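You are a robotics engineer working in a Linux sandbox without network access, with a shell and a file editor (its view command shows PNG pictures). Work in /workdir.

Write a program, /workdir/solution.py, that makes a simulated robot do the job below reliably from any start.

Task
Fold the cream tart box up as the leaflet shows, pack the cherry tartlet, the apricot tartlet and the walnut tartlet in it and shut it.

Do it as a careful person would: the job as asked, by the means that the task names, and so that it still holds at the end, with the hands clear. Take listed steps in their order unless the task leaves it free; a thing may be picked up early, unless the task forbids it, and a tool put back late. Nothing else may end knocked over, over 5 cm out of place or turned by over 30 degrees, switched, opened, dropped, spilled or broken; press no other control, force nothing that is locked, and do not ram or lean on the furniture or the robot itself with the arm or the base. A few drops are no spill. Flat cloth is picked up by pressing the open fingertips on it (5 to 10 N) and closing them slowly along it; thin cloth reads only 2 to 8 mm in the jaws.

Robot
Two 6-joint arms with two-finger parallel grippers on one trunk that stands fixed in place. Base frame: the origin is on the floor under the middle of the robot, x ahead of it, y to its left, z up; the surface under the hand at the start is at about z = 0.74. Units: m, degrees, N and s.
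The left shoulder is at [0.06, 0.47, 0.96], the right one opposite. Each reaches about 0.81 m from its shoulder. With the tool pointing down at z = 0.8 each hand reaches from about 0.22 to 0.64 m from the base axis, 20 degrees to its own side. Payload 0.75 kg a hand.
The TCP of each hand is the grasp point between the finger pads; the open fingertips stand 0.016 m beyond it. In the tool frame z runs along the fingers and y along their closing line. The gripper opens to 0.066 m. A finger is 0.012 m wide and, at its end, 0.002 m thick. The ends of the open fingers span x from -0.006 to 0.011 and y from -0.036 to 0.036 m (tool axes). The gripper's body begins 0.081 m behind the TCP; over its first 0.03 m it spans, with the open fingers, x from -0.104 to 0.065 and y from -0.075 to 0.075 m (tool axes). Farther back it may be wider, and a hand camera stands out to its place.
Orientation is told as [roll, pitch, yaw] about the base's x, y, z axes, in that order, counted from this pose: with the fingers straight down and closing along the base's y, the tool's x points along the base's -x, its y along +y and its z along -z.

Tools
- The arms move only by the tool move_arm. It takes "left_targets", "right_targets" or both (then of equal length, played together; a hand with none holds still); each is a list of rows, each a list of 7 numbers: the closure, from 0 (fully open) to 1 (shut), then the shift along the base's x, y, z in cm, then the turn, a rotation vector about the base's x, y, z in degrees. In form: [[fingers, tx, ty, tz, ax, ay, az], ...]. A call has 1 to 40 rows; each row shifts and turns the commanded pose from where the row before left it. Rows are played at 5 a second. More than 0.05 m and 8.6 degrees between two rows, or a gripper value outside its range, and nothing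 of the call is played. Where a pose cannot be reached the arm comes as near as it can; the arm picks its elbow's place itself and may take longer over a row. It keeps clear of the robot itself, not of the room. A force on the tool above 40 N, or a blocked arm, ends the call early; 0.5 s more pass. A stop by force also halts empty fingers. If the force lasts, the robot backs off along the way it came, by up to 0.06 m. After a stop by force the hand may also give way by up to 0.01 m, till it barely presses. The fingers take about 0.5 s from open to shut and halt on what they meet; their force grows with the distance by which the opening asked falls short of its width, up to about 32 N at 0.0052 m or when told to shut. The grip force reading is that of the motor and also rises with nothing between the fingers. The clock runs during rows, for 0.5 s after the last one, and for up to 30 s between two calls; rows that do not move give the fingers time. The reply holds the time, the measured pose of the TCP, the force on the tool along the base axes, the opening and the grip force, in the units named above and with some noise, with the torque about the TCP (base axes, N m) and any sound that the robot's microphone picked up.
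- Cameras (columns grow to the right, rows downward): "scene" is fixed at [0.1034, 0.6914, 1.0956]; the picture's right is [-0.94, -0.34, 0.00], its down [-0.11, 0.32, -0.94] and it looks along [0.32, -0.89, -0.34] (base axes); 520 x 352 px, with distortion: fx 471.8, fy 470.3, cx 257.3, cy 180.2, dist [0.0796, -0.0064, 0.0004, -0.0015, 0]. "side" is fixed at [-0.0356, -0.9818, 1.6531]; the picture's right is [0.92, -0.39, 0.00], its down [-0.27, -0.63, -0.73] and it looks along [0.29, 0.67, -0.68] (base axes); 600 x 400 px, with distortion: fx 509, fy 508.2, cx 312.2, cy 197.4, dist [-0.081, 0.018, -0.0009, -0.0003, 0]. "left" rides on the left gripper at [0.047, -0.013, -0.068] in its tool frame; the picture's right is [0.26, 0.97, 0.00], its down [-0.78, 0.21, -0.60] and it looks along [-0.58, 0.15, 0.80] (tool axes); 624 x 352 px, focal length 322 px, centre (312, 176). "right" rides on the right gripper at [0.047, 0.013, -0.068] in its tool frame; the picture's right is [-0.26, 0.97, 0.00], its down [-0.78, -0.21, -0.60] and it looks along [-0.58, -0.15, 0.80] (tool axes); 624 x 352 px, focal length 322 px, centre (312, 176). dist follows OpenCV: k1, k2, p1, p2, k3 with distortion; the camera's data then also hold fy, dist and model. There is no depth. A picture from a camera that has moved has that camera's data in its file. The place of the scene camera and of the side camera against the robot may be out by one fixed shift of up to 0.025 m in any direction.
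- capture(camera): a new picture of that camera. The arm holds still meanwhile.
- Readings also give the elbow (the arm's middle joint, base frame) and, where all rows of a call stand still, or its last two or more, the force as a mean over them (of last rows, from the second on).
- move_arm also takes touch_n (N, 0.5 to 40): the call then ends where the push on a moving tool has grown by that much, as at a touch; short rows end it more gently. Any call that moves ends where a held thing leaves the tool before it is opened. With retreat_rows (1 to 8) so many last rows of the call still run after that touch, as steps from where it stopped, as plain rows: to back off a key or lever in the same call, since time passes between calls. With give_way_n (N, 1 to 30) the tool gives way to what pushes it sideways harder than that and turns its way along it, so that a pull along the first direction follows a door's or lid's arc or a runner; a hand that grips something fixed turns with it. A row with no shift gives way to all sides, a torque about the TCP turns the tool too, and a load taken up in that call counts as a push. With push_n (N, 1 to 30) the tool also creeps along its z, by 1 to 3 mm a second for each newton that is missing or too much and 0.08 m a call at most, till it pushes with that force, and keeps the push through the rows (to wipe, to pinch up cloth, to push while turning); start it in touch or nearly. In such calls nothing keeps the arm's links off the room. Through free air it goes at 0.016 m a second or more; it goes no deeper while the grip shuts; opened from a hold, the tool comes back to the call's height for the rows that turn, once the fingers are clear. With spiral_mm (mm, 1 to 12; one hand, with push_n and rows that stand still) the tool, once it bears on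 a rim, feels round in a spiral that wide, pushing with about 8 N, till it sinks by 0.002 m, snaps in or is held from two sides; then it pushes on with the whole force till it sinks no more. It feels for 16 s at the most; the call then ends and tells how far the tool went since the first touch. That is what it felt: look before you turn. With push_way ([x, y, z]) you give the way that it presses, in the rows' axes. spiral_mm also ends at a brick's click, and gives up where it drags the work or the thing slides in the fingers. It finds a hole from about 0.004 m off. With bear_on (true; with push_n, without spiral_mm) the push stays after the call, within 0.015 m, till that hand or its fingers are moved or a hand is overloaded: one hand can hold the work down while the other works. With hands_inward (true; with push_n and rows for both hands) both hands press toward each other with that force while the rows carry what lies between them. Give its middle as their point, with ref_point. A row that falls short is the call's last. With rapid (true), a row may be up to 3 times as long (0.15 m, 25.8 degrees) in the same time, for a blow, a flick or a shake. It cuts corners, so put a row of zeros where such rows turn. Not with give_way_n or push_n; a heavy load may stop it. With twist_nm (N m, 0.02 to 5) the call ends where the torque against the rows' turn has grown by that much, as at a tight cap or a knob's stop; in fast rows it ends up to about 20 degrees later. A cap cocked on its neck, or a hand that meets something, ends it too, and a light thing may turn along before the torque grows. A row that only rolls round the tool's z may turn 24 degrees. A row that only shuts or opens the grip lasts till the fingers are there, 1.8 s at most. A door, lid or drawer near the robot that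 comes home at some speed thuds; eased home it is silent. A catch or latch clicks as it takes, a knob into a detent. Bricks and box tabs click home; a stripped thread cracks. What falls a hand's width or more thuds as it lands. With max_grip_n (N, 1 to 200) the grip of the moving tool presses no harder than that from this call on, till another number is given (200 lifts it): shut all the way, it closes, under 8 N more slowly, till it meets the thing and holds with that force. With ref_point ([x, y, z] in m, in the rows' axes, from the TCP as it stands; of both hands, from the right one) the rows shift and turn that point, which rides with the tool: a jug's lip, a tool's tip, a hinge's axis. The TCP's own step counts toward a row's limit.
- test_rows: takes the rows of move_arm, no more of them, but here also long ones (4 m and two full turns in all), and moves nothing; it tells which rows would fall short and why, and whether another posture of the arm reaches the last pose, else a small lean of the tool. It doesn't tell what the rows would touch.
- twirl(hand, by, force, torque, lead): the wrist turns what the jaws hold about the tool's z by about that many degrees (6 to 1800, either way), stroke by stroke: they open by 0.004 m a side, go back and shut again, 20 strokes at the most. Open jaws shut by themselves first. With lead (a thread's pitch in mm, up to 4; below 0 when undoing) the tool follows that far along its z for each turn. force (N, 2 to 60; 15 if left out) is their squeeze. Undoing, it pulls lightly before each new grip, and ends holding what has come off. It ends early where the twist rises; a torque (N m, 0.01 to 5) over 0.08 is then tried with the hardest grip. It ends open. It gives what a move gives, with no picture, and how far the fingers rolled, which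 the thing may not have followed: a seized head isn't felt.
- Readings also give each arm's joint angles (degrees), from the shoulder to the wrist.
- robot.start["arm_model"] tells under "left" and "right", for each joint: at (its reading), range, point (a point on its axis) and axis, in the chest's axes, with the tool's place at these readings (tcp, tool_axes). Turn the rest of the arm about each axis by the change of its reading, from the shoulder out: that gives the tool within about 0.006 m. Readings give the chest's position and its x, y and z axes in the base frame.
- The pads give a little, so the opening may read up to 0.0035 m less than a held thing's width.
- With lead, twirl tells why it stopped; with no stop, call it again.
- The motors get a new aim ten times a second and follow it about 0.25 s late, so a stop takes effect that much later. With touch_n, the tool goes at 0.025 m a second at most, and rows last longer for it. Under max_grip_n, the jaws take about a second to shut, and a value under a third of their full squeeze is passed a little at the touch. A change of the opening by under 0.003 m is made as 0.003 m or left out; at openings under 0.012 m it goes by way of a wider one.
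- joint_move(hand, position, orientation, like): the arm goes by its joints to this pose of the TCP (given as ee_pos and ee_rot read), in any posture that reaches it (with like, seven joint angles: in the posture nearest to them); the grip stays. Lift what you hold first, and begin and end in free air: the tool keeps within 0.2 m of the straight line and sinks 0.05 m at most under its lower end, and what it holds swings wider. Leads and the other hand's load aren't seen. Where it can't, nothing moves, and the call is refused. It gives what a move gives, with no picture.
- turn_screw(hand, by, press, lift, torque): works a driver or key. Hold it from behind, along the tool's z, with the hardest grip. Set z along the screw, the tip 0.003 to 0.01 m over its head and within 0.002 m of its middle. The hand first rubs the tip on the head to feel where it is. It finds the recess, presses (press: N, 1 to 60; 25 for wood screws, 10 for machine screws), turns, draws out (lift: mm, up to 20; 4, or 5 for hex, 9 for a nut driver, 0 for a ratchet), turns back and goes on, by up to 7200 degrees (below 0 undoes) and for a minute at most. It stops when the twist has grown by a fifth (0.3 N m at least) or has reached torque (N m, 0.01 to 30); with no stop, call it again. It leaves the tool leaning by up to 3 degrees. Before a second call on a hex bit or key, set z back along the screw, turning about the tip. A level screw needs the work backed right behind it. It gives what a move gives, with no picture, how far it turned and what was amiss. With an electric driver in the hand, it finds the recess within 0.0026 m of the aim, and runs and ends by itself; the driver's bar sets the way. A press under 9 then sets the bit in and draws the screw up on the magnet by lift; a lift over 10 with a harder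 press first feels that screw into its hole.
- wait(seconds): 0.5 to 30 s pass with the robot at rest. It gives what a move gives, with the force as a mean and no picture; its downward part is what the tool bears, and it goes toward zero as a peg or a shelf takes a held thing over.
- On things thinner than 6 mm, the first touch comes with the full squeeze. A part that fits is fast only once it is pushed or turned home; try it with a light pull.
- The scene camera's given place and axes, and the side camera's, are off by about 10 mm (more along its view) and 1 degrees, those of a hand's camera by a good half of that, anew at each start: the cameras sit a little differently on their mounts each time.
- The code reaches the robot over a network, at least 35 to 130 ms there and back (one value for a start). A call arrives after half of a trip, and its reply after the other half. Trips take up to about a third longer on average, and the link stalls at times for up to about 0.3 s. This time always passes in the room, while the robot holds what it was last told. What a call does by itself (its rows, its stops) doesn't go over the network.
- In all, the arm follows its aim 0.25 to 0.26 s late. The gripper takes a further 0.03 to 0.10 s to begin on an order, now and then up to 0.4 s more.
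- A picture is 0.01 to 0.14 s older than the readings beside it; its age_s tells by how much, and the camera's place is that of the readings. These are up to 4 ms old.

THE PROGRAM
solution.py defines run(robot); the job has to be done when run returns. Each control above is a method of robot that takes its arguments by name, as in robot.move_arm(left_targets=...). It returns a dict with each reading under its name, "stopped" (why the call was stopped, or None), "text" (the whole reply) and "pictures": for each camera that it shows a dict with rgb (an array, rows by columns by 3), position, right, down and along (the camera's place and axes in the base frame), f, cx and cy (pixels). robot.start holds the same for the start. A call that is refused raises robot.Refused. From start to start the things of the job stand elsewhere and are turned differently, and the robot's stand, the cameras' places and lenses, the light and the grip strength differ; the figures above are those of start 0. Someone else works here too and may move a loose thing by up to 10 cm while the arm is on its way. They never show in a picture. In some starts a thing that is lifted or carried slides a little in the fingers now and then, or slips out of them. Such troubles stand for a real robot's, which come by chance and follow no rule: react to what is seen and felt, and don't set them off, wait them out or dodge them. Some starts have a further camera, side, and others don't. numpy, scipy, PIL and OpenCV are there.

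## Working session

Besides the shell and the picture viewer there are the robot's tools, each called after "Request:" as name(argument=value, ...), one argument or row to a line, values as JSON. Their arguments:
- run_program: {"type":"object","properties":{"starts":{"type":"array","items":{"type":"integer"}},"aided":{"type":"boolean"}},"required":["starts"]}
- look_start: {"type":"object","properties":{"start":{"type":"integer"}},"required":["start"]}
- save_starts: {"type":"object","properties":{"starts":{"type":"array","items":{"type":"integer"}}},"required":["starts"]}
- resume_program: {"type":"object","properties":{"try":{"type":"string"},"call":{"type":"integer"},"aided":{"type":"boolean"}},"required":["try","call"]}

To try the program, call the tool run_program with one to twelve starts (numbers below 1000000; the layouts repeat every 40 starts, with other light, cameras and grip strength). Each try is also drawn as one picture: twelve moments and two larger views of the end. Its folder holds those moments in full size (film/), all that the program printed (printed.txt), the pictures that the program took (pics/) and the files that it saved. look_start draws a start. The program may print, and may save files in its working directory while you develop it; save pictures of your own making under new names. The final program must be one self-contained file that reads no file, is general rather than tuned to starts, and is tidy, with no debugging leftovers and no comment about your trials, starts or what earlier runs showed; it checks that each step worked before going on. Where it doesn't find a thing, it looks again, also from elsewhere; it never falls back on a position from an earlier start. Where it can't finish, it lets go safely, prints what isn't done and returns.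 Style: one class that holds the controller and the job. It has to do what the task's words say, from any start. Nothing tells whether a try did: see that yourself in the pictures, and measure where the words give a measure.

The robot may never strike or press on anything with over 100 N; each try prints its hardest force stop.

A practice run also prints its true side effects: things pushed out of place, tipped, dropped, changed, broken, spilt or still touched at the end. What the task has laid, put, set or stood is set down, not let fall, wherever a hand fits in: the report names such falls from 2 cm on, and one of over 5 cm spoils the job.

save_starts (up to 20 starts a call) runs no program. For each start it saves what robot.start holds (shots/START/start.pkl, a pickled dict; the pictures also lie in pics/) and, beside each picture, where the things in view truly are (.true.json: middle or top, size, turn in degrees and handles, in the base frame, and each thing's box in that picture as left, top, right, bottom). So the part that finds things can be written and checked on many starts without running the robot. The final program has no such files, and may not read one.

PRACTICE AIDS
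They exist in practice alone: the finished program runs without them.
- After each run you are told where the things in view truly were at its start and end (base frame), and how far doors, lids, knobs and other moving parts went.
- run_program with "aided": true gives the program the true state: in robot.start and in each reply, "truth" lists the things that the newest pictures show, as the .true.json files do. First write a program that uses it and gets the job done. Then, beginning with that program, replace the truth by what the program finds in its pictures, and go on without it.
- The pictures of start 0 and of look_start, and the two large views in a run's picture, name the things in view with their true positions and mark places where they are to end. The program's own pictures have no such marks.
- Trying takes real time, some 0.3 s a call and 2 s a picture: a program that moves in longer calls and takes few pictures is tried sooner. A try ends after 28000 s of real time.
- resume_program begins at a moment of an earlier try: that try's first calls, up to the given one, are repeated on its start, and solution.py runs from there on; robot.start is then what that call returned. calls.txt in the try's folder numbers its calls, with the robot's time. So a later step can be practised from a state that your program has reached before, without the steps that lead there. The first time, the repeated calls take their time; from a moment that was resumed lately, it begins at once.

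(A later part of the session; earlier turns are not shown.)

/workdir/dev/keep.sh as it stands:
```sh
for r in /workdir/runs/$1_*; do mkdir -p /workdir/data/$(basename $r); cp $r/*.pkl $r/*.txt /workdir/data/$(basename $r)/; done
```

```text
truly, parts that move: cream tart box right side turns from 90 (shut) to 0 (open) degrees: 0 at the start, 0 to 136 on the way, 89.6 at the end; cream tart box right front ear turns from 90 (shut) to 0 (open) degrees: -0 at the start, -2.2 to 146.5 on the way, 89.6 at the end; cream tart box front wall turns from 90 (shut) to 0 (open) degrees: -0 at the start, -0.2 to 90.5 on the way, 89.5 at the end; cream tart box wall top turns from 90 (shut) to 0 (open) degrees: -0 at the start, -0.2 to 99.5 on the way, 83.8 at the end; cream tart box right back ear turns from 90 (shut) to 0 (open) degrees: 0 at the start, -2.3 to 146.5 on the way, 89.7 at the end; cream tart box inner wall turns from 90 (shut) to 0 (open) degrees: 0 at the start, 0 to 109.2 on the way, 95.4 at the end; cream tart box back wall turns from 90 (shut) to 0 (open) degrees: -0 at the start, -1.6 to 90.5 on the way, 87.6 at the end; cream tart box left side turns from 90 (shut) to 0 (open) degrees: 0 at the start, -0.5 to 135.8 on the way, 89.6 at the end
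While trying to raise the far side: the ear slipped from the fingertips.
While trying to raise the far side: the ear slipped from the fingertips.
The box is folded, packed and shut.

start 233: the program ran to its end; ended at 832 s after 341 calls; force stops 0; side effects: none; picture: runs/100_start233/film.png
truly, at the start (base frame, m): cream tart box middle [0.332, -0.11, 0.741], turned -169.0 degrees; cherry tartlet middle [0.449, 0.132, 0.754], turned 57.0 degrees; cream tart box inside top [0.332, -0.111, 0.743], turned -169.0 degrees; apricot tartlet middle [0.382, 0.179, 0.754], turned 97.0 degrees; walnut tartlet middle [0.315, 0.227, 0.754], turned 137.0 degrees; cream tart box front wall middle [0.31, 0.005, 0.741], turned to -0.0 degrees (shut 90.0, open 0.0); cream tart box left side middle [0.452, -0.087, 0.741], turned to 0.0 degrees (shut 90.0, open 0.0); cream tart box back wall middle [0.354, -0.224, 0.741], turned to -0.0 degrees (shut 90.0, open 0.0); cream tart box right side middle [0.211, -0.132, 0.741], turned to 0.0 degrees (shut 90.0, open 0.0); cream tart box wall top middle [0.305, 0.033, 0.741], turned to -0.0 degrees (shut 90.0, open 0.0); cream tart box left front ear middle [0.43, 0.029, 0.741], turned to -0.0 degrees (shut 90.0, open 0.0); cream tart box inner wall middle [0.3, 0.06, 0.741], turned to 0.0 degrees (shut 90.0, open 0.0); cream tart box right front ear middle [0.19, -0.017, 0.741], turned to -0.0 degrees (shut 90.0, open 0.0); cream tart box left back ear middle [0.474, -0.201, 0.741], turned to 0.0 degrees (shut 90.0, open 0.0); cream tart box right back ear middle [0.233, -0.247, 0.741], turned to 0.0 degrees (shut 90.0, open 0.0); black baking tray middle [0.382, 0.179, 0.746], turned 57.0 degrees
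truly, at the end (base frame, m): cream tart box middle [0.339, -0.052, 0.741], turned -180.0 degrees; cherry tartlet middle [0.334, -0.014, 0.752], turned 40.0 degrees; cream tart box inside top [0.339, -0.054, 0.743], turned -180.0 degrees; apricot tartlet middle [0.296, -0.072, 0.752], turned 122.0 degrees; walnut tartlet middle [0.375, -0.071, 0.752], turned 168.0 degrees; cream tart box back wall middle [0.339, -0.144, 0.767], turned to 89.2 degrees (shut 90.0, open 0.0); cream tart box right back ear middle [0.269, -0.14, 0.767], turned to 91.5 degrees (shut 90.0, open 0.0); black baking tray middle [0.382, 0.179, 0.746], turned 57.0 degrees; cream tart box left back ear middle [0.409, -0.139, 0.767], turned to 91.5 degrees (shut 90.0, open 0.0); cream tart box lid middle [0.339, -0.058, 0.788], turned to 93.0 degrees (shut 90.0, open 0.0); cream tart box wall top middle [0.339, 0.036, 0.792], turned to 83.4 degrees (shut 90.0, open 0.0); cream tart box right lid wing middle [0.245, -0.055, 0.769], turned to 87.9 degrees (shut 90.0, open 0.0); cream tart box right side middle [0.241, -0.052, 0.767], turned to 89.6 degrees (shut 90.0, open 0.0); cream tart box front wall middle [0.339, 0.04, 0.767], turned to 89.5 degrees (shut 90.0, open 0.0); cream tart box inner wall middle [0.339, 0.033, 0.768], turned to 95.7 degrees (shut 90.0, open 0.0); cream tart box lid flap middle [0.339, 0.029, 0.764], turned to 87.1 degrees (shut 90.0, open 0.0)
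truly, parts that move: cream tart box front wall turns from 90 (shut) to 0 (open) degrees: -0 at the start, -1.7 to 90.5 on the way, 89.5 at the end; cream tart box left side turns from 90 (shut) to 0 (open) degrees: 0 at the start, 0 to 135.6 on the way, 89.6 at the end; cream tart box back wall turns from 90 (shut) to 0 (open) degrees: -0 at the start, -1.9 to 90.5 on the way, 89.2 at the end; cream tart box right side turns from 90 (shut) to 0 (open) degrees: 0 at the start, 0 to 134.6 on the way, 89.6 at the end; cream tart box wall top turns from 90 (shut) to 0 (open) degrees: -0 at the start, -0.2 to 96.5 on the way, 83.4 at the end; cream tart box left front ear turns from 90 (shut) to 0 (open) degrees: -0 at the start, -1.7 to 145.7 on the way, 89.6 at the end; cream tart box inner wall turns from 90 (shut) to 0 (open) degrees: 0 at the start, 0 to 109.1 on the way, 95.7 at the end; cream tart box right front ear turns from 90 (shut) to 0 (open) degrees: -0 at the start, -0.9 to 146.7 on the way, 89.6 at the end
The box is folded, packed and shut.

start 234: the program ran to its end; ended at 840 s after 345 calls; force stops 0; side effects: none; picture: runs/100_start234/film.png
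truly, at the start (base frame, m): cream tart box middle [0.293, -0.166, 0.741], turned 179.0 degrees; cherry tartlet middle [0.439, 0.243, 0.754], turned 132.0 degrees; cream tart box inside top [0.293, -0.168, 0.743], turned 179.0 degrees; apricot tartlet middle [0.375, 0.192, 0.754], turned 172.0 degrees; walnut tartlet middle [0.31, 0.141, 0.754], turned -148.0 degrees; black baking tray middle [0.375, 0.192, 0.746], turned 132.0 degrees; cream tart box front wall middle [0.296, -0.049, 0.741], turned to -0.0 degrees (shut 90.0, open 0.0); cream tart box wall top middle [0.296, -0.021, 0.741], turned to -0.0 degrees (shut 90.0, open 0.0); cream tart box inner wall middle [0.297, 0.007, 0.741], turned to 0.0 degrees (shut 90.0, open 0.0); cream tart box right front ear middle [0.173, -0.046, 0.741], turned to -0.0 degrees (shut 90.0, open 0.0); cream tart box right side middle [0.171, -0.164, 0.741], turned to 0.0 degrees (shut 90.0, open 0.0); cream tart box left front ear middle [0.418, -0.051, 0.741], turned to -0.0 degrees (shut 90.0, open 0.0); cream tart box left side middle [0.416, -0.169, 0.741], turned to 0.0 degrees (shut 90.0, open 0.0); cream tart box back wall middle [0.291, -0.283, 0.741], turned to -0.0 degrees (shut 90.0, open 0.0); cream tart box right back ear middle [0.169, -0.28, 0.741], turned to 0.0 degrees (shut 90.0, open 0.0); cream tart box left back ear middle [0.413, -0.285, 0.741], turned to 0.0 degrees (shut 90.0, open 0.0)
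truly, at the end (base frame, m): cream tart box middle [0.344, -0.057, 0.741], turned -179.0 degrees; cherry tartlet middle [0.303, -0.083, 0.752], turned 156.0 degrees; cream tart box inside top [0.344, -0.058, 0.743], turned -179.0 degrees; apricot tartlet middle [0.379, -0.073, 0.752], turned -159.0 degrees; walnut tartlet middle [0.345, -0.02, 0.752], turned -119.0 degrees; cream tart box back wall middle [0.345, -0.149, 0.767], turned to 87.6 degrees (shut 90.0, open 0.0); cream tart box right back ear middle [0.275, -0.146, 0.767], turned to 89.6 degrees (shut 90.0, open 0.0); black baking tray middle [0.375, 0.192, 0.746], turned 132.0 degrees; cream tart box left back ear middle [0.415, -0.144, 0.767], turned to 89.6 degrees (shut 90.0, open 0.0); cream tart box lid middle [0.344, -0.064, 0.788], turned to 94.6 degrees (shut 90.0, open 0.0); cream tart box right lid wing middle [0.25, -0.063, 0.769], turned to 87.9 degrees (shut 90.0, open 0.0); cream tart box wall top middle [0.342, 0.032, 0.792], turned to 84.8 degrees (shut 90.0, open 0.0); cream tart box right side middle [0.246, -0.058, 0.767], turned to 89.6 degrees (shut 90.0, open 0.0); cream tart box front wall middle [0.342, 0.035, 0.767], turned to 89.4 degrees (shut 90.0, open 0.0); cream tart box left lid wing middle [0.437, -0.06, 0.769], turned to 87.9 degrees (shut 90.0, open 0.0); cream tart box right front ear middle [0.274, 0.031, 0.767], turned to 89.6 degrees (shut 90.0, open 0.0)
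truly, parts that move: cream tart box front wall turns from 90 (shut) to 0 (open) degrees: -0 at the start, -1.1 to 90.5 on the way, 89.4 at the end; cream tart box wall top turns from 90 (shut) to 0 (open) degrees: -0 at the start, -0.1 to 102.9 on the way, 84.8 at the end; cream tart box inner wall turns from 90 (shut) to 0 (open) degrees: 0 at the start, 0 to 109.1 on the way, 94.3 at the end; cream tart box right front ear turns from 90 (shut) to 0 (open) degrees: -0 at the start, -1.1 to 146.8 on the way, 89.6 at the end; cream tart box right side turns from 90 (shut) to 0 (open) degrees: 0 at the start, 0 to 135 on the way, 89.6 at the end; cream tart box left front ear turns from 90 (shut) to 0 (open) degrees: -0 at the start, -2.4 to 145.2 on the way, 89.6 at the end; cream tart box left side turns from 90 (shut) to 0 (open) degrees: 0 at the start, 0 to 136.2 on the way, 89.6 at the end; cream tart box back wall turns from 90 (shut) to 0 (open) degrees: -0 at the start, -1.7 to 90.5 on the way, 87.6 at the end
The box is folded, packed and shut.

start 235: the program ran to its end; ended at 800 s after 330 calls; force stops 0; side effects: none; picture: runs/100_start235/film.png
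truly, at the start (base frame, m): cream tart box middle [0.395, -0.072, 0.741], turned -170.0 degrees; cherry tartlet middle [0.499, 0.35, 0.754], turned 172.0 degrees; cream tart box inside top [0.395, -0.073, 0.743], turned -170.0 degrees; apricot tartlet middle [0.484, 0.27, 0.754], turned -148.0 degrees; walnut tartlet middle [0.468, 0.189, 0.754], turned -108.0 degrees; cream tart box right side middle [0.274, -0.093, 0.741], turned to 0.0 degrees (shut 90.0, open 0.0); cream tart box right front ear middle [0.254, 0.023, 0.741], turned to -0.0 degrees (shut 90.0, open 0.0); cream tart box front wall middle [0.375, 0.043, 0.741], turned to -0.0 degrees (shut 90.0, open 0.0); cream tart box wall top middle [0.37, 0.071, 0.741], turned to -0.0 degrees (shut 90.0, open 0.0); cream tart box inner wall middle [0.365, 0.099, 0.741], turned to 0.0 degrees (shut 90.0, open 0.0); black baking tray middle [0.484, 0.27, 0.746], turned 172.0 degrees; cream tart box right back ear middle [0.295, -0.207, 0.741], turned to 0.0 degrees (shut 90.0, open 0.0); cream tart box back wall middle [0.415, -0.187, 0.741], turned to -0.0 degrees (shut 90.0, open 0.0); cream tart box left side middle [0.516, -0.05, 0.741], turned to 0.0 degrees (shut 90.0, open 0.0); cream tart box left front ear middle [0.496, 0.065, 0.741], turned to -0.0 degrees (shut 90.0, open 0.0); cream tart box left back ear middle [0.536, -0.165, 0.741], turned to 0.0 degrees (shut 90.0, open 0.0)
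truly, at the end (base frame, m): cream tart box middle [0.347, -0.059, 0.741], turned -178.0 degrees; cherry tartlet middle [0.345, -0.02, 0.752], turned -160.0 degrees; cream tart box inside top [0.347, -0.061, 0.743], turned -178.0 degrees; apricot tartlet middle [0.384, -0.075, 0.752], turned -116.0 degrees; walnut tartlet middle [0.306, -0.08, 0.752], turned -139.0 degrees; cream tart box right back ear middle [0.28, -0.15, 0.767], turned to 90.0 degrees (shut 90.0, open 0.0); cream tart box back wall middle [0.35, -0.152, 0.767], turned to 87.8 degrees (shut 90.0, open 0.0); cream tart box left back ear middle [0.419, -0.145, 0.767], turned to 90.0 degrees (shut 90.0, open 0.0); cream tart box lid middle [0.347, -0.066, 0.788], turned to 94.4 degrees (shut 90.0, open 0.0); black baking tray middle [0.484, 0.27, 0.746], turned 172.0 degrees; cream tart box right lid wing middle [0.254, -0.067, 0.769], turned to 87.9 degrees (shut 90.0, open 0.0); cream tart box right side middle [0.25, -0.062, 0.767], turned to 89.6 degrees (shut 90.0, open 0.0); cream tart box wall top middle [0.345, 0.029, 0.792], turned to 83.7 degrees (shut 90.0, open 0.0); cream tart box left lid wing middle [0.441, -0.061, 0.769], turned to 88.0 degrees (shut 90.0, open 0.0); cream tart box front wall middle [0.344, 0.032, 0.767], turned to 89.5 degrees (shut 90.0, open 0.0); cream tart box right front ear middle [0.276, 0.027, 0.767], turned to 89.6 degrees (shut 90.0, open 0.0)
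truly, parts that move: cream tart box right side turns from 90 (shut) to 0 (open) degrees: 0 at the start, 0 to 135.6 on the way, 89.6 at the end; cream tart box right front ear turns from 90 (shut) to 0 (open) degrees: -0 at the start, -2.9 to 147 on the way, 89.6 at the end; cream tart box front wall turns from 90 (shut) to 0 (open) degrees: -0 at the start, -1.2 to 90.2 on the way, 89.5 at the end; cream tart box wall top turns from 90 (shut) to 0 (open) degrees: -0 at the start, -0.1 to 98.4 on the way, 83.7 at the end; cream tart box inner wall turns from 90 (shut) to 0 (open) degrees: 0 at the start, 0 to 109 on the way, 95.5 at the end; cream tart box right back ear turns from 90 (shut) to 0 (open) degrees: 0 at the start, -1.7 to 147.3 on the way, 90 at the end; cream tart box back wall turns from 90 (shut) to 0 (open) degrees: -0 at the start, -0.5 to 90.5 on the way, 87.8 at the end; cream tart box left side turns from 90 (shut) to 0 (open) degrees: 0 at the start, -0.1 to 135.5 on the way, 89.6 at the end
The box is folded, packed and shut.

start 236: the program ran to its end; ended at 789 s after 324 calls; force stops 0; side effects: none; picture: runs/100_start236/film.png
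truly, at the start (base frame, m): cream tart box middle [0.399, -0.137, 0.741], turned 170.0 degrees; cherry tartlet middle [0.532, 0.149, 0.754], turned 61.0 degrees; cream tart box inside top [0.399, -0.138, 0.743], turned 170.0 degrees; apricot tartlet middle [0.462, 0.192, 0.754], turned 101.0 degrees; walnut tartlet middle [0.392, 0.235, 0.754], turned 141.0 degrees; black baking tray middle [0.462, 0.192, 0.746], turned 61.0 degrees; cream tart box inner wall middle [0.429, 0.034, 0.741], turned to 0.0 degrees (shut 90.0, open 0.0); cream tart box wall top middle [0.425, 0.006, 0.741], turned to -0.0 degrees (shut 90.0, open 0.0); cream tart box right front ear middle [0.299, 0.0, 0.741], turned to -0.0 degrees (shut 90.0, open 0.0); cream tart box front wall middle [0.42, -0.022, 0.741], turned to -0.0 degrees (shut 90.0, open 0.0); cream tart box right side middle [0.279, -0.116, 0.741], turned to 0.0 degrees (shut 90.0, open 0.0); cream tart box right back ear middle [0.259, -0.23, 0.741], turned to 0.0 degrees (shut 90.0, open 0.0); cream tart box left front ear middle [0.54, -0.042, 0.741], turned to -0.0 degrees (shut 90.0, open 0.0); cream tart box back wall middle [0.379, -0.252, 0.741], turned to -0.0 degrees (shut 90.0, open 0.0); cream tart box left side middle [0.52, -0.158, 0.741], turned to 0.0 degrees (shut 90.0, open 0.0); cream tart box right lid wing middle [0.249, -0.345, 0.741], turned to 0.0 degrees (shut 90.0, open 0.0)
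truly, at the end (base frame, m): cream tart box middle [0.346, -0.056, 0.741], turned -178.0 degrees; cherry tartlet middle [0.341, -0.019, 0.752], turned 35.0 degrees; cream tart box inside top [0.346, -0.058, 0.743], turned -178.0 degrees; apricot tartlet middle [0.303, -0.077, 0.752], turned 69.0 degrees; walnut tartlet middle [0.382, -0.071, 0.752], turned 173.0 degrees; cream tart box right back ear middle [0.279, -0.146, 0.767], turned to 91.1 degrees (shut 90.0, open 0.0); cream tart box back wall middle [0.349, -0.148, 0.767], turned to 88.7 degrees (shut 90.0, open 0.0); cream tart box left back ear middle [0.418, -0.142, 0.767], turned to 91.1 degrees (shut 90.0, open 0.0); cream tart box lid middle [0.346, -0.062, 0.788], turned to 93.5 degrees (shut 90.0, open 0.0); black baking tray middle [0.462, 0.192, 0.746], turned 61.0 degrees; cream tart box right lid wing middle [0.252, -0.063, 0.769], turned to 87.9 degrees (shut 90.0, open 0.0); cream tart box wall top middle [0.343, 0.032, 0.792], turned to 81.7 degrees (shut 90.0, open 0.0); cream tart box right side middle [0.248, -0.059, 0.767], turned to 89.6 degrees (shut 90.0, open 0.0); cream tart box front wall middle [0.343, 0.036, 0.767], turned to 89.5 degrees (shut 90.0, open 0.0); cream tart box right front ear middle [0.275, 0.03, 0.767], turned to 89.6 degrees (shut 90.0, open 0.0); cream tart box inner wall middle [0.343, 0.028, 0.768], turned to 97.4 degrees (shut 90.0, open 0.0)
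truly, parts that move: cream tart box inner wall turns from 90 (shut) to 0 (open) degrees: 0 at the start, 0 to 109.1 on the way, 97.4 at the end; cream tart box wall top turns from 90 (shut) to 0 (open) degrees: -0 at the start, -0.2 to 96 on the way, 81.7 at the end; cream tart box right front ear turns from 90 (shut) to 0 (open) degrees: -0 at the start, -2.8 to 146.2 on the way, 89.6 at the end; cream tart box front wall turns from 90 (shut) to 0 (open) degrees: -0 at the start, -1.1 to 90.5 on the way, 89.5 at the end; cream tart box right side turns from 90 (shut) to 0 (open) degrees: 0 at the start, 0 to 135.5 on the way, 89.6 at the end; cream tart box right back ear turns from 90 (shut) to 0 (open) degrees: 0 at the start, -1.6 to 146.9 on the way, 91.1 at the end; cream tart box left front ear turns from 90 (shut) to 0 (open) degrees: -0 at the start, -1.9 to 147 on the way, 89.6 at the end; cream tart box back wall turns from 90 (shut) to 0 (open) degrees: -0 at the start, -0.4 to 90.5 on the way, 88.7 at the end
The box is folded, packed and shut.

start 237: the program ran to its end; ended at 838 s after 345 calls; force stops 0; side effects: none; picture: runs/100_start237/film.png
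truly, at the start (base frame, m): cream tart box middle [0.343, -0.172, 0.741], turned 171.0 degrees; cherry tartlet middle [0.382, 0.297, 0.754], turned -177.0 degrees; cream tart box inside top [0.343, -0.174, 0.743], turned 171.0 degrees; apricot tartlet middle [0.382, 0.215, 0.754], turned -137.0 degrees; walnut tartlet middle [0.382, 0.133, 0.754], turned -97.0 degrees; cream tart box left side middle [0.464, -0.192, 0.741], turned to 0.0 degrees (shut 90.0, open 0.0); cream tart box front wall middle [0.363, -0.057, 0.741], turned to -0.0 degrees (shut 90.0, open 0.0); cream tart box left front ear middle [0.484, -0.077, 0.741], turned to -0.0 degrees (shut 90.0, open 0.0); cream tart box wall top middle [0.367, -0.029, 0.741], turned to -0.0 degrees (shut 90.0, open 0.0); cream tart box back wall middle [0.324, -0.287, 0.741], turned to -0.0 degrees (shut 90.0, open 0.0); cream tart box inner wall middle [0.372, -0.002, 0.741], turned to 0.0 degrees (shut 90.0, open 0.0); cream tart box right side middle [0.222, -0.152, 0.741], turned to 0.0 degrees (shut 90.0, open 0.0); cream tart box left back ear middle [0.445, -0.307, 0.741], turned to 0.0 degrees (shut 90.0, open 0.0); cream tart box right front ear middle [0.242, -0.036, 0.741], turned to -0.0 degrees (shut 90.0, open 0.0); tart box leaflet middle [0.665, -0.155, 0.873], turned -105.0 degrees; cream tart box right back ear middle [0.204, -0.267, 0.741], turned to 0.0 degrees (shut 90.0, open 0.0)
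truly, at the end (base frame, m): cream tart box middle [0.343, -0.061, 0.741], turned -179.0 degrees; cherry tartlet middle [0.337, -0.02, 0.752], turned -148.0 degrees; cream tart box inside top [0.343, -0.062, 0.743], turned -179.0 degrees; apricot tartlet middle [0.38, -0.078, 0.752], turned -107.0 degrees; walnut tartlet middle [0.301, -0.079, 0.752], turned -75.0 degrees; cream tart box back wall middle [0.345, -0.153, 0.767], turned to 88.1 degrees (shut 90.0, open 0.0); cream tart box right back ear middle [0.275, -0.15, 0.767], turned to 90.3 degrees (shut 90.0, open 0.0); black baking tray middle [0.382, 0.215, 0.746], turned -177.0 degrees; cream tart box left back ear middle [0.414, -0.148, 0.767], turned to 90.3 degrees (shut 90.0, open 0.0); cream tart box lid middle [0.344, -0.067, 0.788], turned to 94.1 degrees (shut 90.0, open 0.0); cream tart box right lid wing middle [0.25, -0.066, 0.769], turned to 87.9 degrees (shut 90.0, open 0.0); cream tart box wall top middle [0.342, 0.028, 0.792], turned to 84.8 degrees (shut 90.0, open 0.0); cream tart box right side middle [0.246, -0.062, 0.767], turned to 89.6 degrees (shut 90.0, open 0.0); cream tart box front wall middle [0.342, 0.031, 0.767], turned to 89.4 degrees (shut 90.0, open 0.0); cream tart box right front ear middle [0.274, 0.027, 0.767], turned to 89.6 degrees (shut 90.0, open 0.0); cream tart box left lid wing middle [0.437, -0.064, 0.769], turned to 87.9 degrees (shut 90.0, open 0.0)
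truly, parts that move: cream tart box left side turns from 90 (shut) to 0 (open) degrees: 0 at the start, 0 to 136 on the way, 89.6 at the end; cream tart box front wall turns from 90 (shut) to 0 (open) degrees: -0 at the start, -0.6 to 91 on the way, 89.4 at the end; cream tart box left front ear turns from 90 (shut) to 0 (open) degrees: -0 at the start, -2.2 to 147.3 on the way, 89.6 at the end; cream tart box wall top turns from 90 (shut) to 0 (open) degrees: -0 at the start, -0.1 to 102.4 on the way, 84.8 at the end; cream tart box back wall turns from 90 (shut) to 0 (open) degrees: -0 at the start, -0.4 to 90.5 on the way, 88.1 at the end; cream tart box inner wall turns from 90 (shut) to 0 (open) degrees: 0 at the start, 0 to 107.1 on the way, 94.3 at the end; cream tart box right side turns from 90 (shut) to 0 (open) degrees: 0 at the start, 0 to 135 on the way, 89.6 at the end; cream tart box left back ear turns from 90 (shut) to 0 (open) degrees: 0 at the start, -2.3 to 147.7 on the way, 90.3 at the end
The box is folded, packed and shut.

start 238: the program ran to its end; ended at 789 s after 317 calls; force stops 0; side effects: none; picture: runs/100_start238/film.png
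truly, at the start (base frame, m): cream tart box middle [0.34, -0.15, 0.741], turned 175.0 degrees; cherry tartlet middle [0.229, 0.16, 0.754], turned -83.0 degrees; cream tart box inside top [0.34, -0.152, 0.743], turned 175.0 degrees; apricot tartlet middle [0.31, 0.166, 0.754], turned -43.0 degrees; walnut tartlet middle [0.392, 0.173, 0.754], turned -3.0 degrees; black baking tray middle [0.31, 0.166, 0.746], turned -83.0 degrees; cream tart box front wall middle [0.349, -0.034, 0.741], turned to -0.0 degrees (shut 90.0, open 0.0); cream tart box right side middle [0.218, -0.14, 0.741], turned to 0.0 degrees (shut 90.0, open 0.0); cream tart box wall top middle [0.352, -0.006, 0.741], turned to -0.0 degrees (shut 90.0, open 0.0); cream tart box back wall middle [0.33, -0.267, 0.741], turned to -0.0 degrees (shut 90.0, open 0.0); cream tart box left side middle [0.462, -0.16, 0.741], turned to 0.0 degrees (shut 90.0, open 0.0); cream tart box right front ear middle [0.227, -0.023, 0.741], turned to -0.0 degrees (shut 90.0, open 0.0); cream tart box inner wall middle [0.354, 0.022, 0.741], turned to 0.0 degrees (shut 90.0, open 0.0); cream tart box right back ear middle [0.208, -0.256, 0.741], turned to 0.0 degrees (shut 90.0, open 0.0); cream tart box left front ear middle [0.472, -0.043, 0.741], turned to -0.0 degrees (shut 90.0, open 0.0); cream tart box left back ear middle [0.453, -0.276, 0.741], turned to 0.0 degrees (shut 90.0, open 0.0)
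truly, at the end (base frame, m): cream tart box middle [0.34, -0.065, 0.741], turned 180.0 degrees; cherry tartlet middle [0.339, -0.026, 0.752], turned 12.0 degrees; cream tart box inside top [0.34, -0.067, 0.743], turned 180.0 degrees; apricot tartlet middle [0.376, -0.081, 0.752], turned -11.0 degrees; walnut tartlet middle [0.296, -0.081, 0.752], turned 19.0 degrees; cream tart box back wall middle [0.339, -0.158, 0.767], turned to 87.8 degrees (shut 90.0, open 0.0); cream tart box right back ear middle [0.27, -0.153, 0.767], turned to 89.9 degrees (shut 90.0, open 0.0); black baking tray middle [0.31, 0.166, 0.746], turned -83.0 degrees; cream tart box left back ear middle [0.409, -0.154, 0.767], turned to 89.9 degrees (shut 90.0, open 0.0); cream tart box lid middle [0.34, -0.072, 0.788], turned to 94.4 degrees (shut 90.0, open 0.0); cream tart box right lid wing middle [0.246, -0.069, 0.769], turned to 87.9 degrees (shut 90.0, open 0.0); cream tart box right side middle [0.242, -0.065, 0.767], turned to 89.6 degrees (shut 90.0, open 0.0); cream tart box wall top middle [0.34, 0.023, 0.792], turned to 84.9 degrees (shut 90.0, open 0.0); cream tart box left lid wing middle [0.433, -0.07, 0.769], turned to 87.9 degrees (shut 90.0, open 0.0); cream tart box front wall middle [0.34, 0.027, 0.767], turned to 89.4 degrees (shut 90.0, open 0.0); cream tart box right front ear middle [0.271, 0.024, 0.767], turned to 89.6 degrees (shut 90.0, open 0.0)
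truly, parts that move: cream tart box front wall turns from 90 (shut) to 0 (open) degrees: -0 at the start, -1.9 to 91 on the way, 89.4 at the end; cream tart box right side turns from 90 (shut) to 0 (open) degrees: 0 at the start, 0 to 135.9 on the way, 89.6 at the end; cream tart box wall top turns from 90 (shut) to 0 (open) degrees: -0 at the start, -0.2 to 98.5 on the way, 84.9 at the end; cream tart box back wall turns from 90 (shut) to 0 (open) degrees: -0 at the start, -1.3 to 90.5 on the way, 87.8 at the end; cream tart box left side turns from 90 (shut) to 0 (open) degrees: 0 at the start, 0 to 136 on the way, 89.6 at the end; cream tart box right front ear turns from 90 (shut) to 0 (open) degrees: -0 at the start, -2 to 146 on the way, 89.6 at the end; cream tart box inner wall turns from 90 (shut) to 0 (open) degrees: 0 at the start, 0 to 109.1 on the way, 94.2 at the end; cream tart box right back ear turns from 90 (shut) to 0 (open) degrees: 0 at the start, -2.1 to 147.6 on the way, 89.9 at the end
The box is folded, packed and shut.

start 239: the program ran to its end; ended at 822 s after 327 calls; force stops 0; side effects: none; picture: runs/100_start239/film.png
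truly, at the start (base frame, m): cream tart box middle [0.352, -0.115, 0.741], turned 166.0 degrees; cherry tartlet middle [0.428, 0.165, 0.754], turned -90.0 degrees; cream tart box inside top [0.352, -0.117, 0.743], turned 166.0 degrees; apricot tartlet middle [0.51, 0.161, 0.754], turned -50.0 degrees; walnut tartlet middle [0.592, 0.156, 0.754], turned -10.0 degrees; cream tart box back wall middle [0.324, -0.228, 0.741], turned to -0.0 degrees (shut 90.0, open 0.0); cream tart box right side middle [0.233, -0.085, 0.741], turned to 0.0 degrees (shut 90.0, open 0.0); cream tart box right back ear middle [0.205, -0.198, 0.741], turned to 0.0 degrees (shut 90.0, open 0.0); cream tart box left side middle [0.471, -0.145, 0.741], turned to 0.0 degrees (shut 90.0, open 0.0); cream tart box front wall middle [0.38, -0.002, 0.741], turned to -0.0 degrees (shut 90.0, open 0.0); cream tart box left back ear middle [0.443, -0.257, 0.741], turned to 0.0 degrees (shut 90.0, open 0.0); cream tart box wall top middle [0.387, 0.026, 0.741], turned to -0.0 degrees (shut 90.0, open 0.0); cream tart box right front ear middle [0.262, 0.029, 0.741], turned to -0.0 degrees (shut 90.0, open 0.0); black baking tray middle [0.51, 0.161, 0.746], turned -90.0 degrees; cream tart box lid middle [0.297, -0.337, 0.741], turned to 0.0 degrees (shut 90.0, open 0.0); cream tart box inner wall middle [0.394, 0.053, 0.741], turned to -0.0 degrees (shut 90.0, open 0.0)
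truly, at the end (base frame, m): cream tart box middle [0.338, -0.053, 0.741], turned -179.0 degrees; cherry tartlet middle [0.375, -0.068, 0.752], turned -59.0 degrees; cream tart box inside top [0.338, -0.055, 0.743], turned -179.0 degrees; apricot tartlet middle [0.299, -0.077, 0.752], turned -81.0 degrees; walnut tartlet middle [0.334, -0.023, 0.752], turned -41.0 degrees; cream tart box back wall middle [0.34, -0.146, 0.767], turned to 87.6 degrees (shut 90.0, open 0.0); cream tart box right back ear middle [0.27, -0.143, 0.767], turned to 89.7 degrees (shut 90.0, open 0.0); cream tart box left back ear middle [0.409, -0.14, 0.767], turned to 89.7 degrees (shut 90.0, open 0.0); cream tart box lid middle [0.338, -0.06, 0.788], turned to 94.5 degrees (shut 90.0, open 0.0); cream tart box wall top middle [0.336, 0.035, 0.792], turned to 83.4 degrees (shut 90.0, open 0.0); cream tart box right lid wing middle [0.244, -0.06, 0.769], turned to 87.9 degrees (shut 90.0, open 0.0); cream tart box right side middle [0.24, -0.056, 0.767], turned to 89.6 degrees (shut 90.0, open 0.0); cream tart box front wall middle [0.336, 0.038, 0.767], turned to 89.5 degrees (shut 90.0, open 0.0); cream tart box right front ear middle [0.267, 0.033, 0.767], turned to 89.6 degrees (shut 90.0, open 0.0); cream tart box inner wall middle [0.336, 0.031, 0.768], turned to 95.7 degrees (shut 90.0, open 0.0); cream tart box lid flap middle [0.336, 0.027, 0.764], turned to 85.2 degrees (shut 90.0, open 0.0)
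truly, parts that move: cream tart box back wall turns from 90 (shut) to 0 (open) degrees: -0 at the start, -0.7 to 90.5 on the way, 87.6 at the end; cream tart box right side turns from 90 (shut) to 0 (open) degrees: 0 at the start, 0 to 134.8 on the way, 89.6 at the end; cream tart box right back ear turns from 90 (shut) to 0 (open) degrees: 0 at the start, -0.8 to 146.6 on the way, 89.7 at the end; cream tart box left side turns from 90 (shut) to 0 (open) degrees: 0 at the start, 0 to 135.9 on the way, 89.6 at the end; cream tart box front wall turns from 90 (shut) to 0 (open) degrees: -0 at the start, -2.2 to 90.6 on the way, 89.5 at the end; cream tart box left back ear turns from 90 (shut) to 0 (open) degrees: 0 at the start, -2.3 to 147.3 on the way, 89.7 at the end; cream tart box wall top turns from 90 (shut) to 0 (open) degrees: -0 at the start, -0.2 to 95.8 on the way, 83.4 at the end; cream tart box right front ear turns from 90 (shut) to 0 (open) degrees: -0 at the start, -3 to 146.5 on the way, 89.6 at the end
The box is folded, packed and shut.
```

```bash
cd /workdir && cat dev/l.sh; ls runs/100_start244 runs/100_start244/pics; head -c 1500 runs/100_start244/calls.txt; echo; sed -n 14,60p runs/100_start244/calls.txt | cut -c1-220
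```

```text
# l.sh RUN START FROM TO
awk -v a=$3 -v b=$4 '{n=$1; if($1=="!") n=$2; if(n+0>0) c=n+0; if(c>=a && c<=b) print}' /workdir/runs/$1_start$2/full.txt | grep -v ' travel ' | cut -c1-170
runs/100_start244:
calls.txt
film
film.png
pics
printed.txt
solution.py

runs/100_start244/pics:
000_left.json
000_left.png
000_right.json
000_right.png
000_scene.json
000_scene.png
000_side.json
000_side.png
004_right.json
004_right.png
006_right.json
006_right.png
009_right.json
009_right.png
011_right.json
011_right.png
015_left.json
015_left.png
018_left.json
018_left.png
020_left.json
020_left.png
024_right.json
024_right.png
033_right.json
033_right.png
036_right.json
036_right.png
059_right.json
059_right.png
070_right.json
070_right.png
072_right.json
072_right.png
075_right.json
075_right.png
079_right.json
079_right.png
084_right.json
084_right.png
088_right.json
088_right.png
093_right.json
093_right.png
096_right.json
096_right.png
101_right.json
101_right.png
105_right.json
105_right.png
110_right.json
110_right.png
113_right.json
113_right.png
118_right.json
118_right.png
122_right.json
122_right.png
126_right.json
126_right.png
130_right.json
130_right.png
135_right.json
135_right.png
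1 2.6 s move_arm
2 5.3 s move_arm
3 5.4 s capture
4 9.6 s move_arm
5 9.7 s capture
6 14.0 s move_arm
7 14.2 s capture
8 16.9 s move_arm
9 17.0 s capture
10 20.6 s move_arm
11 24.0 s move_arm
12 24.1 s capture
13 27.0 s move_arm
14 27.2 s capture
15 30.8 s move_arm
16 30.9 s capture
17 34.5 s move_arm
18 38.2 s move_arm
19 38.3 s capture
20 40.5 s move_arm
21 41.5 s move_arm
22 42.5 s move_arm
23 45.0 s move_arm
24 46.8 s move_arm
25 49.9 s move_arm
26 50.0 s capture
27 53.8 s move_arm
28 53.9 s capture
29 55.6 s move_arm
30 57.1 s move_arm
31 58.5 s move_arm
32 60.4 s move_arm
33 62.0 s move_arm
34 63.7 s move_arm
35 65.9 s move_arm
36 67.5 s move_arm
37 72.2 s wait
38 73.8 s move_arm
39 80.5 s wait
40 82.8 s move_arm
41 83.8 s move_arm
42 85.7 s move_arm
43 87.5 s move_arm
44 90.8 s move_arm
45 90.9 s capture
46 92.7 s move_arm
47 93.8 s move_arm
48 99.8 s move_arm
49 100.8 s move_arm
50 101.7 s move_arm
51 103.9 s move_arm
52 104.8 s move_arm
53 107.7 s move_arm
54 107.8 s capture
55 112.8 s move_arm
56 112.9 s capture
57 116.4 s move_arm
58 116.5 s capture
59 120.0 s move_arm
60 123.4 s move_arm
61 123.6 s capture
62 124.5 s move_arm
63 128.0 s move_arm
64 131.4 s move_arm
65 131.6 s capture
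66 135.4 s move_arm
67 138.9 s move_arm
68 139.0 s capture
69 139.9 s move_arm
70 143.4 s move_arm
71 146.8 s move_arm
72 147.0 s capture
73 151.0 s move_arm
74 154.4 s move_arm
75 154.6 s capture
76 155.5 s move_arm
77 158.9 s move_arm
78 162.4 s move_arm
79 162.5 s capture
80 166.4 s
14 27.2 s capture
15 30.8 s move_arm
16 30.9 s capture
17 34.5 s move_arm
18 38.2 s move_arm
19 38.3 s capture
20 40.5 s move_arm
21 41.5 s move_arm
22 42.5 s move_arm
23 45.0 s move_arm
24 46.8 s move_arm
25 49.9 s move_arm
26 50.0 s capture
27 53.8 s move_arm
28 53.9 s capture
29 55.6 s move_arm
30 57.1 s move_arm
31 58.5 s move_arm
32 60.4 s move_arm
33 62.0 s move_arm
34 63.7 s move_arm
35 65.9 s move_arm
36 67.5 s move_arm
37 72.2 s wait
38 73.8 s move_arm
39 80.5 s wait
40 82.8 s move_arm
41 83.8 s move_arm
42 85.7 s move_arm
43 87.5 s move_arm
44 90.8 s move_arm
45 90.9 s capture
46 92.7 s move_arm
47 93.8 s move_arm
48 99.8 s move_arm
49 100.8 s move_arm
50 101.7 s move_arm
51 103.9 s move_arm
52 104.8 s move_arm
53 107.7 s move_arm
54 107.8 s capture
55 112.8 s move_arm
56 112.9 s capture
57 116.4 s move_arm
58 116.5 s capture
59 120.0 s move_arm
60 123.4 s move_arm
```

View /workdir/runs/100_start244/film.png

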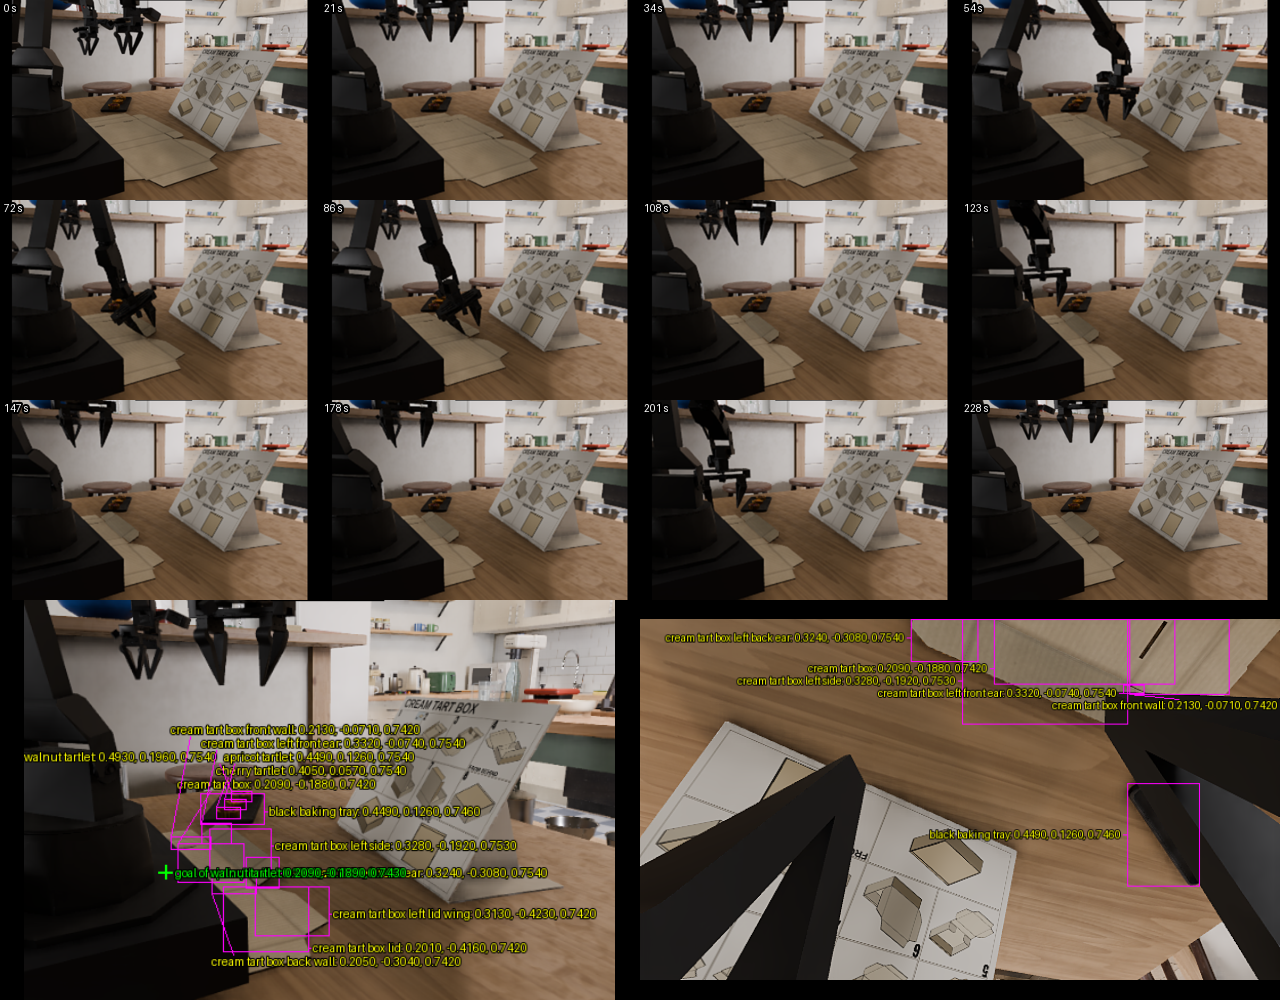

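```bash
cd /workdir && cat dev/b3.py; ls dev src; cat dev/s.sh
```

```text
import sys,base64,glob,zlib
# b3.py 'python statements using c' [RUN:CALL]
s=''.join(open(f).read() for f in sorted(glob.glob('/workdir/src/[a-g]*.py')))+open('/workdir/dev/h3.py').read()
st='None'
if len(sys.argv)>2:
    r,n=sys.argv[2].split(':'); r=r.replace('/','_start') if '/' in r else r+'_*'; f=(glob.glob(f'/workdir/runs/{r}/state{n}.pkl')+glob.glob(f'/workdir/data/{r}/state{n}.pkl'))[0]
    st="__import__('zlib').decompress(__import__('base64').b64decode(%r))"%base64.b64encode(zlib.compress(open(f,'rb').read())).decode()
body=open(sys.argv[1]).read() if sys.argv[1].endswith('.py') else '@guard\ndef run(c):\n    global TRIES\n    '+sys.argv[1]+'\n'
open('/workdir/solution.py','w').write(s+f'STATE={st}\n'+body)
compile(open('/workdir/solution.py').read(),'s','exec')
dev:
an1.py
an10.py
an11.py
an12.py
an13.py
an14.py
an15.py
an16.py
an17.py
an2.py
an3.py
an4.py
an5.py
an6.py
an7.py
an8.py
an9.py
b2.py
b3.py
base0.py
build.py
calib.pkl
dry.py
e10.py
e11.py
e12.py
e13.py
e14.py
e15.py
e16.py
e17.py
e18.py
e19.py
e2.py
e20.py
e21.py
e22.py
e23.py
e24.py
e25.py
e26.py
e27.py
e28.py
e29.py
e3.py
e30.py
e31.py
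e32.py
e33.py
e34.py
e35.py
e36.py
e37.py
e38.py
e39.py
e4.py
e40.py
e41.py
e42.py
e43.py
e44.py
e45.py
e46.py
e47.py
e48.py
e49.py
e5.py
e50.py
e51.py
e52.py
e53.py
e54.py
e55.py
e56.py
e6.py
e7.py
e8.py
e9.py
ed.py
f1.py
f2.py
f3.py
f4.py
f5.py
final.sh
fing.py
fing2.py
fing3.py
flat.py
flines.pkl
geo.py
h.py
h2.py
h3.py
keep.sh
l.sh
lay.json
lay.py
lay2.py
leaf.py
lib0.py
lib1.py
m.py
map.py
mont.py
o.sh
off.py
p1.py
p2.py
poses.json
refit.py
s.sh
show.py
snaps.py
summ.py
t1.py
tilt.py
truthgeo.py
v.py

src:
a_head.py
b_class.py
c_arm.py
d_box.py
e_eyes.py
f_moves.py
g_job.py
h_run.py
# s.sh RUN: troubles of each start of a run
sh /workdir/dev/keep.sh $1
for r in /workdir/runs/$1_*; do echo "== $(basename $r) $(grep -o '^S[0-9]* @[0-9]*' $r/out.txt | sed 's/S[0-9]* @//' | tr '\n' ' ')"; grep -v '^S[0-9]* @' $r/out.txt | grep -v 'click, click\|held thing left' | sed 's/stopped in row//; s/the held thing left the tool.*/LEFT/; s/While trying to/>/; s/^\(END.\{12\}\).*\(LID=[0-9]*\).*/\1 \2/' | cut -c1-${2:-130}; done
```

```bash
cd /workdir && cat dev/h3.py; cat dev/keep.sh; cat dev/tilt.py; python3 dev/b3.py 'TRIES=2; c.job(1)'
```

```text
import pickle,traceback,copy
OUT=open('out.txt','w'); FULL=open('full.txt','w')
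def fmt(x): return '['+' '.join('%g'%(round(v,3)+0) for v in x.ravel())+']' if isinstance(x,np.ndarray) else str(x)
def note(*a): FULL.write(' '.join(fmt(x) for x in a)+'\n'); FULL.flush()
def print(*a): note(*a); OUT.write(' '.join(fmt(x) for x in a)+'\n'); OUT.flush()
NAMES={n:n.replace('far','left').replace('near','right').replace('wing','lid wing').replace('flap','lid flap') for n in PANELS if n!='base'}
SHORT={n:''.join(w[0] for w in n.split()) for n in NAMES}; SHORT.update({'front wall':'FW','wall top':'WT','inner wall':'IW','back wall':'BW','lid':'LID','flap':'FL'})
class Dev(Packer):
    def __init__(s,robot,state=None):
        s.n=0; s.T={}; s.shown={}; s.stage=0
        if state: s.worked=set(); s.__dict__.update(pickle.loads(state)); s.robot=robot
        else: Packer.__init__(s,robot)
        s.looks=[]; s.take(robot.start)
    def take(s,L):
        for t in L.get('truth',[]): s.T[t['name'].replace('cream tart box ','') if t['name']!='lid' else 'otherlid']=dict(t,n=s.n)
    def call(s,name,**kw):
        L=Packer.call(s,name,**kw); s.n+=1; s.take(L)
        if name=='capture': s.pic={k:dict(v,rgb=np.array(v['rgb'])) for k,v in L['pictures'].items()}
        if L.get('stopped') or L.get('heard') or 'out of reach' in L['text']: print('  !',s.n,(L.get('stopped') or '')[:90],L.get('heard') or '',[l[:200] for l in L['text'].split('\n') if 'out of reach' in l] or '')
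        return L
    def mark(s):
        d={k:v for k,v in s.__dict__.items() if k not in('robot','looks','view','pic')}; d['last']={k:v for k,v in s.last.items() if k not in('pictures','truth')}
        pickle.dump(d,open(f'state{s.n}.pkl','wb'))
    def truth(s):
        T=s.T; x=np.zeros(17)
        if 'cream tart box' not in T: return s.state[:17].copy()
        b=T['cream tart box']; y0=b['yaw']%360-180
        if 'front wall' in T and 'back wall' in T:
            d=np.array(T['front wall']['pivot'])-T['back wall']['pivot']; y=np.degrees(np.arctan2(-d[0],d[1]))
            if abs(y-y0)<0.8: y0=(y+y0)/2
        x[:3]=*b['centre'][:2],np.radians(y0)
        for n,t in NAMES.items():
            if t in T: x[PANELS[n].index]=np.radians(T[t]['now'])
        return x
    def brief(s):
        t=s.truth(); e=s.state[:17]-t
        return fmt((t[:3]*[1e3,1e3,57.3]).round())+' err'+fmt((e[:3]*[1e3,1e3,57.3]).round())+' '+' '.join('%s=%.0f'%(SHORT[n],57.3*t[PANELS[n].index])+('(%+.0f)'%(57.3*e[PANELS[n].index]) if abs(e[PANELS[n].index])>0.05 else '') for n in NAMES if abs(e[PANELS[n].index])>0.05 or abs(t[PANELS[n].index]-getattr(s,'t0',0*t)[PANELS[n].index])>0.04)
    def move(s,ways,**kw):
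        try: Packer.move(s,ways,**kw)
        finally:
            st=[f.name for f in traceback.extract_stack() if f.name not in('go','move')]
            for h in ways: s.rep(h,st[-1])
    def rep(s,h,tag=''):
        L=s.last; o,B=s.box_point(),s.box_axes(); p,R=s.true_pose(h); w=s.arms[h].aim or pose(p,R); t=s.truth()
        A={SHORT[n]:57.3*t[PANELS[n].index] for n in NAMES}; ch={k:v for k,v in A.items() if abs(v-s.shown.get(k,0))>1.5}; s.shown.update(ch)
        note(s.n,tag[:9],h[0],(1000*B.T@(p-o)).round(0),'e',(1000*B.T@(p-w.tip)).round(0),'F',(B.T@L[h+'_contact_force']).round(0),'g',round(1000*s.gap(h),1),'|',np.r_[1e3*(B.T[:2,:2]@(t[:2]-o[:2])),57.3*(t[2]-s.state[2])].round(0),s.T.get('cream tart box',{}).get('tilt') or '',' '.join('%s=%.0f'%kv for kv in ch.items()),'OF%.0f'%OF if (OF:=np.linalg.norm(L[(LEFT if h==RIGHT else RIGHT)+'_contact_force']))>30 else '')
    def look(s,h,reach=0.0):
        pre=dict(state=s.state.copy(),doubt=s.doubt.copy()); ok=Packer.look(s,h,reach); f=s.view.fit; t=s.truth(); e=f.state[:17]-t
        s.looks.append(dict(pre,n=s.n,h=h,reach=reach,ok=ok,post=f.state.copy(),truth=t,stage=s.stage,T={k:v for k,v in s.T.items() if 'tartlet' in k or 'tray' in k},last={**{k:v for k,v in s.last.items() if k!='truth'},'pictures':s.pic}))
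        (note if ok else print)(s.n,'LOOK',h[0],'' if ok else 'BAD','%d/%d'%(f.found.sum(),f.sought.sum()),(e[:3]*[1e3,1e3,57.3]).round(1),' '.join('%s%+.0f~%.0f'%(SHORT[n],57.3*e[PANELS[n].index],s.spread(n)) for n in NAMES if abs(e[PANELS[n].index])>0.035))
        return ok
    def save(s):
        pickle.dump(dict(looks=s.looks,arms=s.arms,mounts=s.mounts,clearance=s.clearance,tint=s.card_tint,state=s.state),open('looks.pkl','wb')); s.mark()
    def job(s,upto=99):
        if s.clearance is None: s.get_bearings()
        for k,st in enumerate(s.steps()):
            if k<s.stage: continue
            s.stage=k; s.mark(); print('S%d'%k,'@%d'%s.n,'t%.0f'%s.last['clock'],s.brief()); s.t0=s.truth()
            if k>=upto: return
            s.persist(*st)
        s.withdraw(); print('END @%d'%s.n,'t%.0f'%s.last['clock'],s.brief())
def guard(f):
    def run(robot):
        c=Dev(robot,STATE)
        try: f(c)
        except RuntimeError as e: print('GAVE UP',c.n,e,c.brief())
        except Exception: print(traceback.format_exc()[-700:])
        c.save()
    return run
for r in /workdir/runs/$1_*; do mkdir -p /workdir/data/$(basename $r); cp $r/*.pkl $r/*.txt /workdir/data/$(basename $r)/; done
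import glob,re,sys
# tilt.py RUN: the box's tilt and the side's angle after each freeing of the fingertip; any other large tilt
for f in sorted(glob.glob('/workdir/runs/%s_start*/full.txt'%sys.argv[1])):
    L=[l.strip() for l in open(f) if re.match(r'\d+ [a-z]',l)]
    print('==',f.split('/')[3])
    for p,a,b in zip(L,L[1:],L[2:]):
        if 'pinch_up' in a and 'lift_off' in b and a.split()[3][1]=='-':
            for x in (p,a,b): print('  ',x[:110])
```

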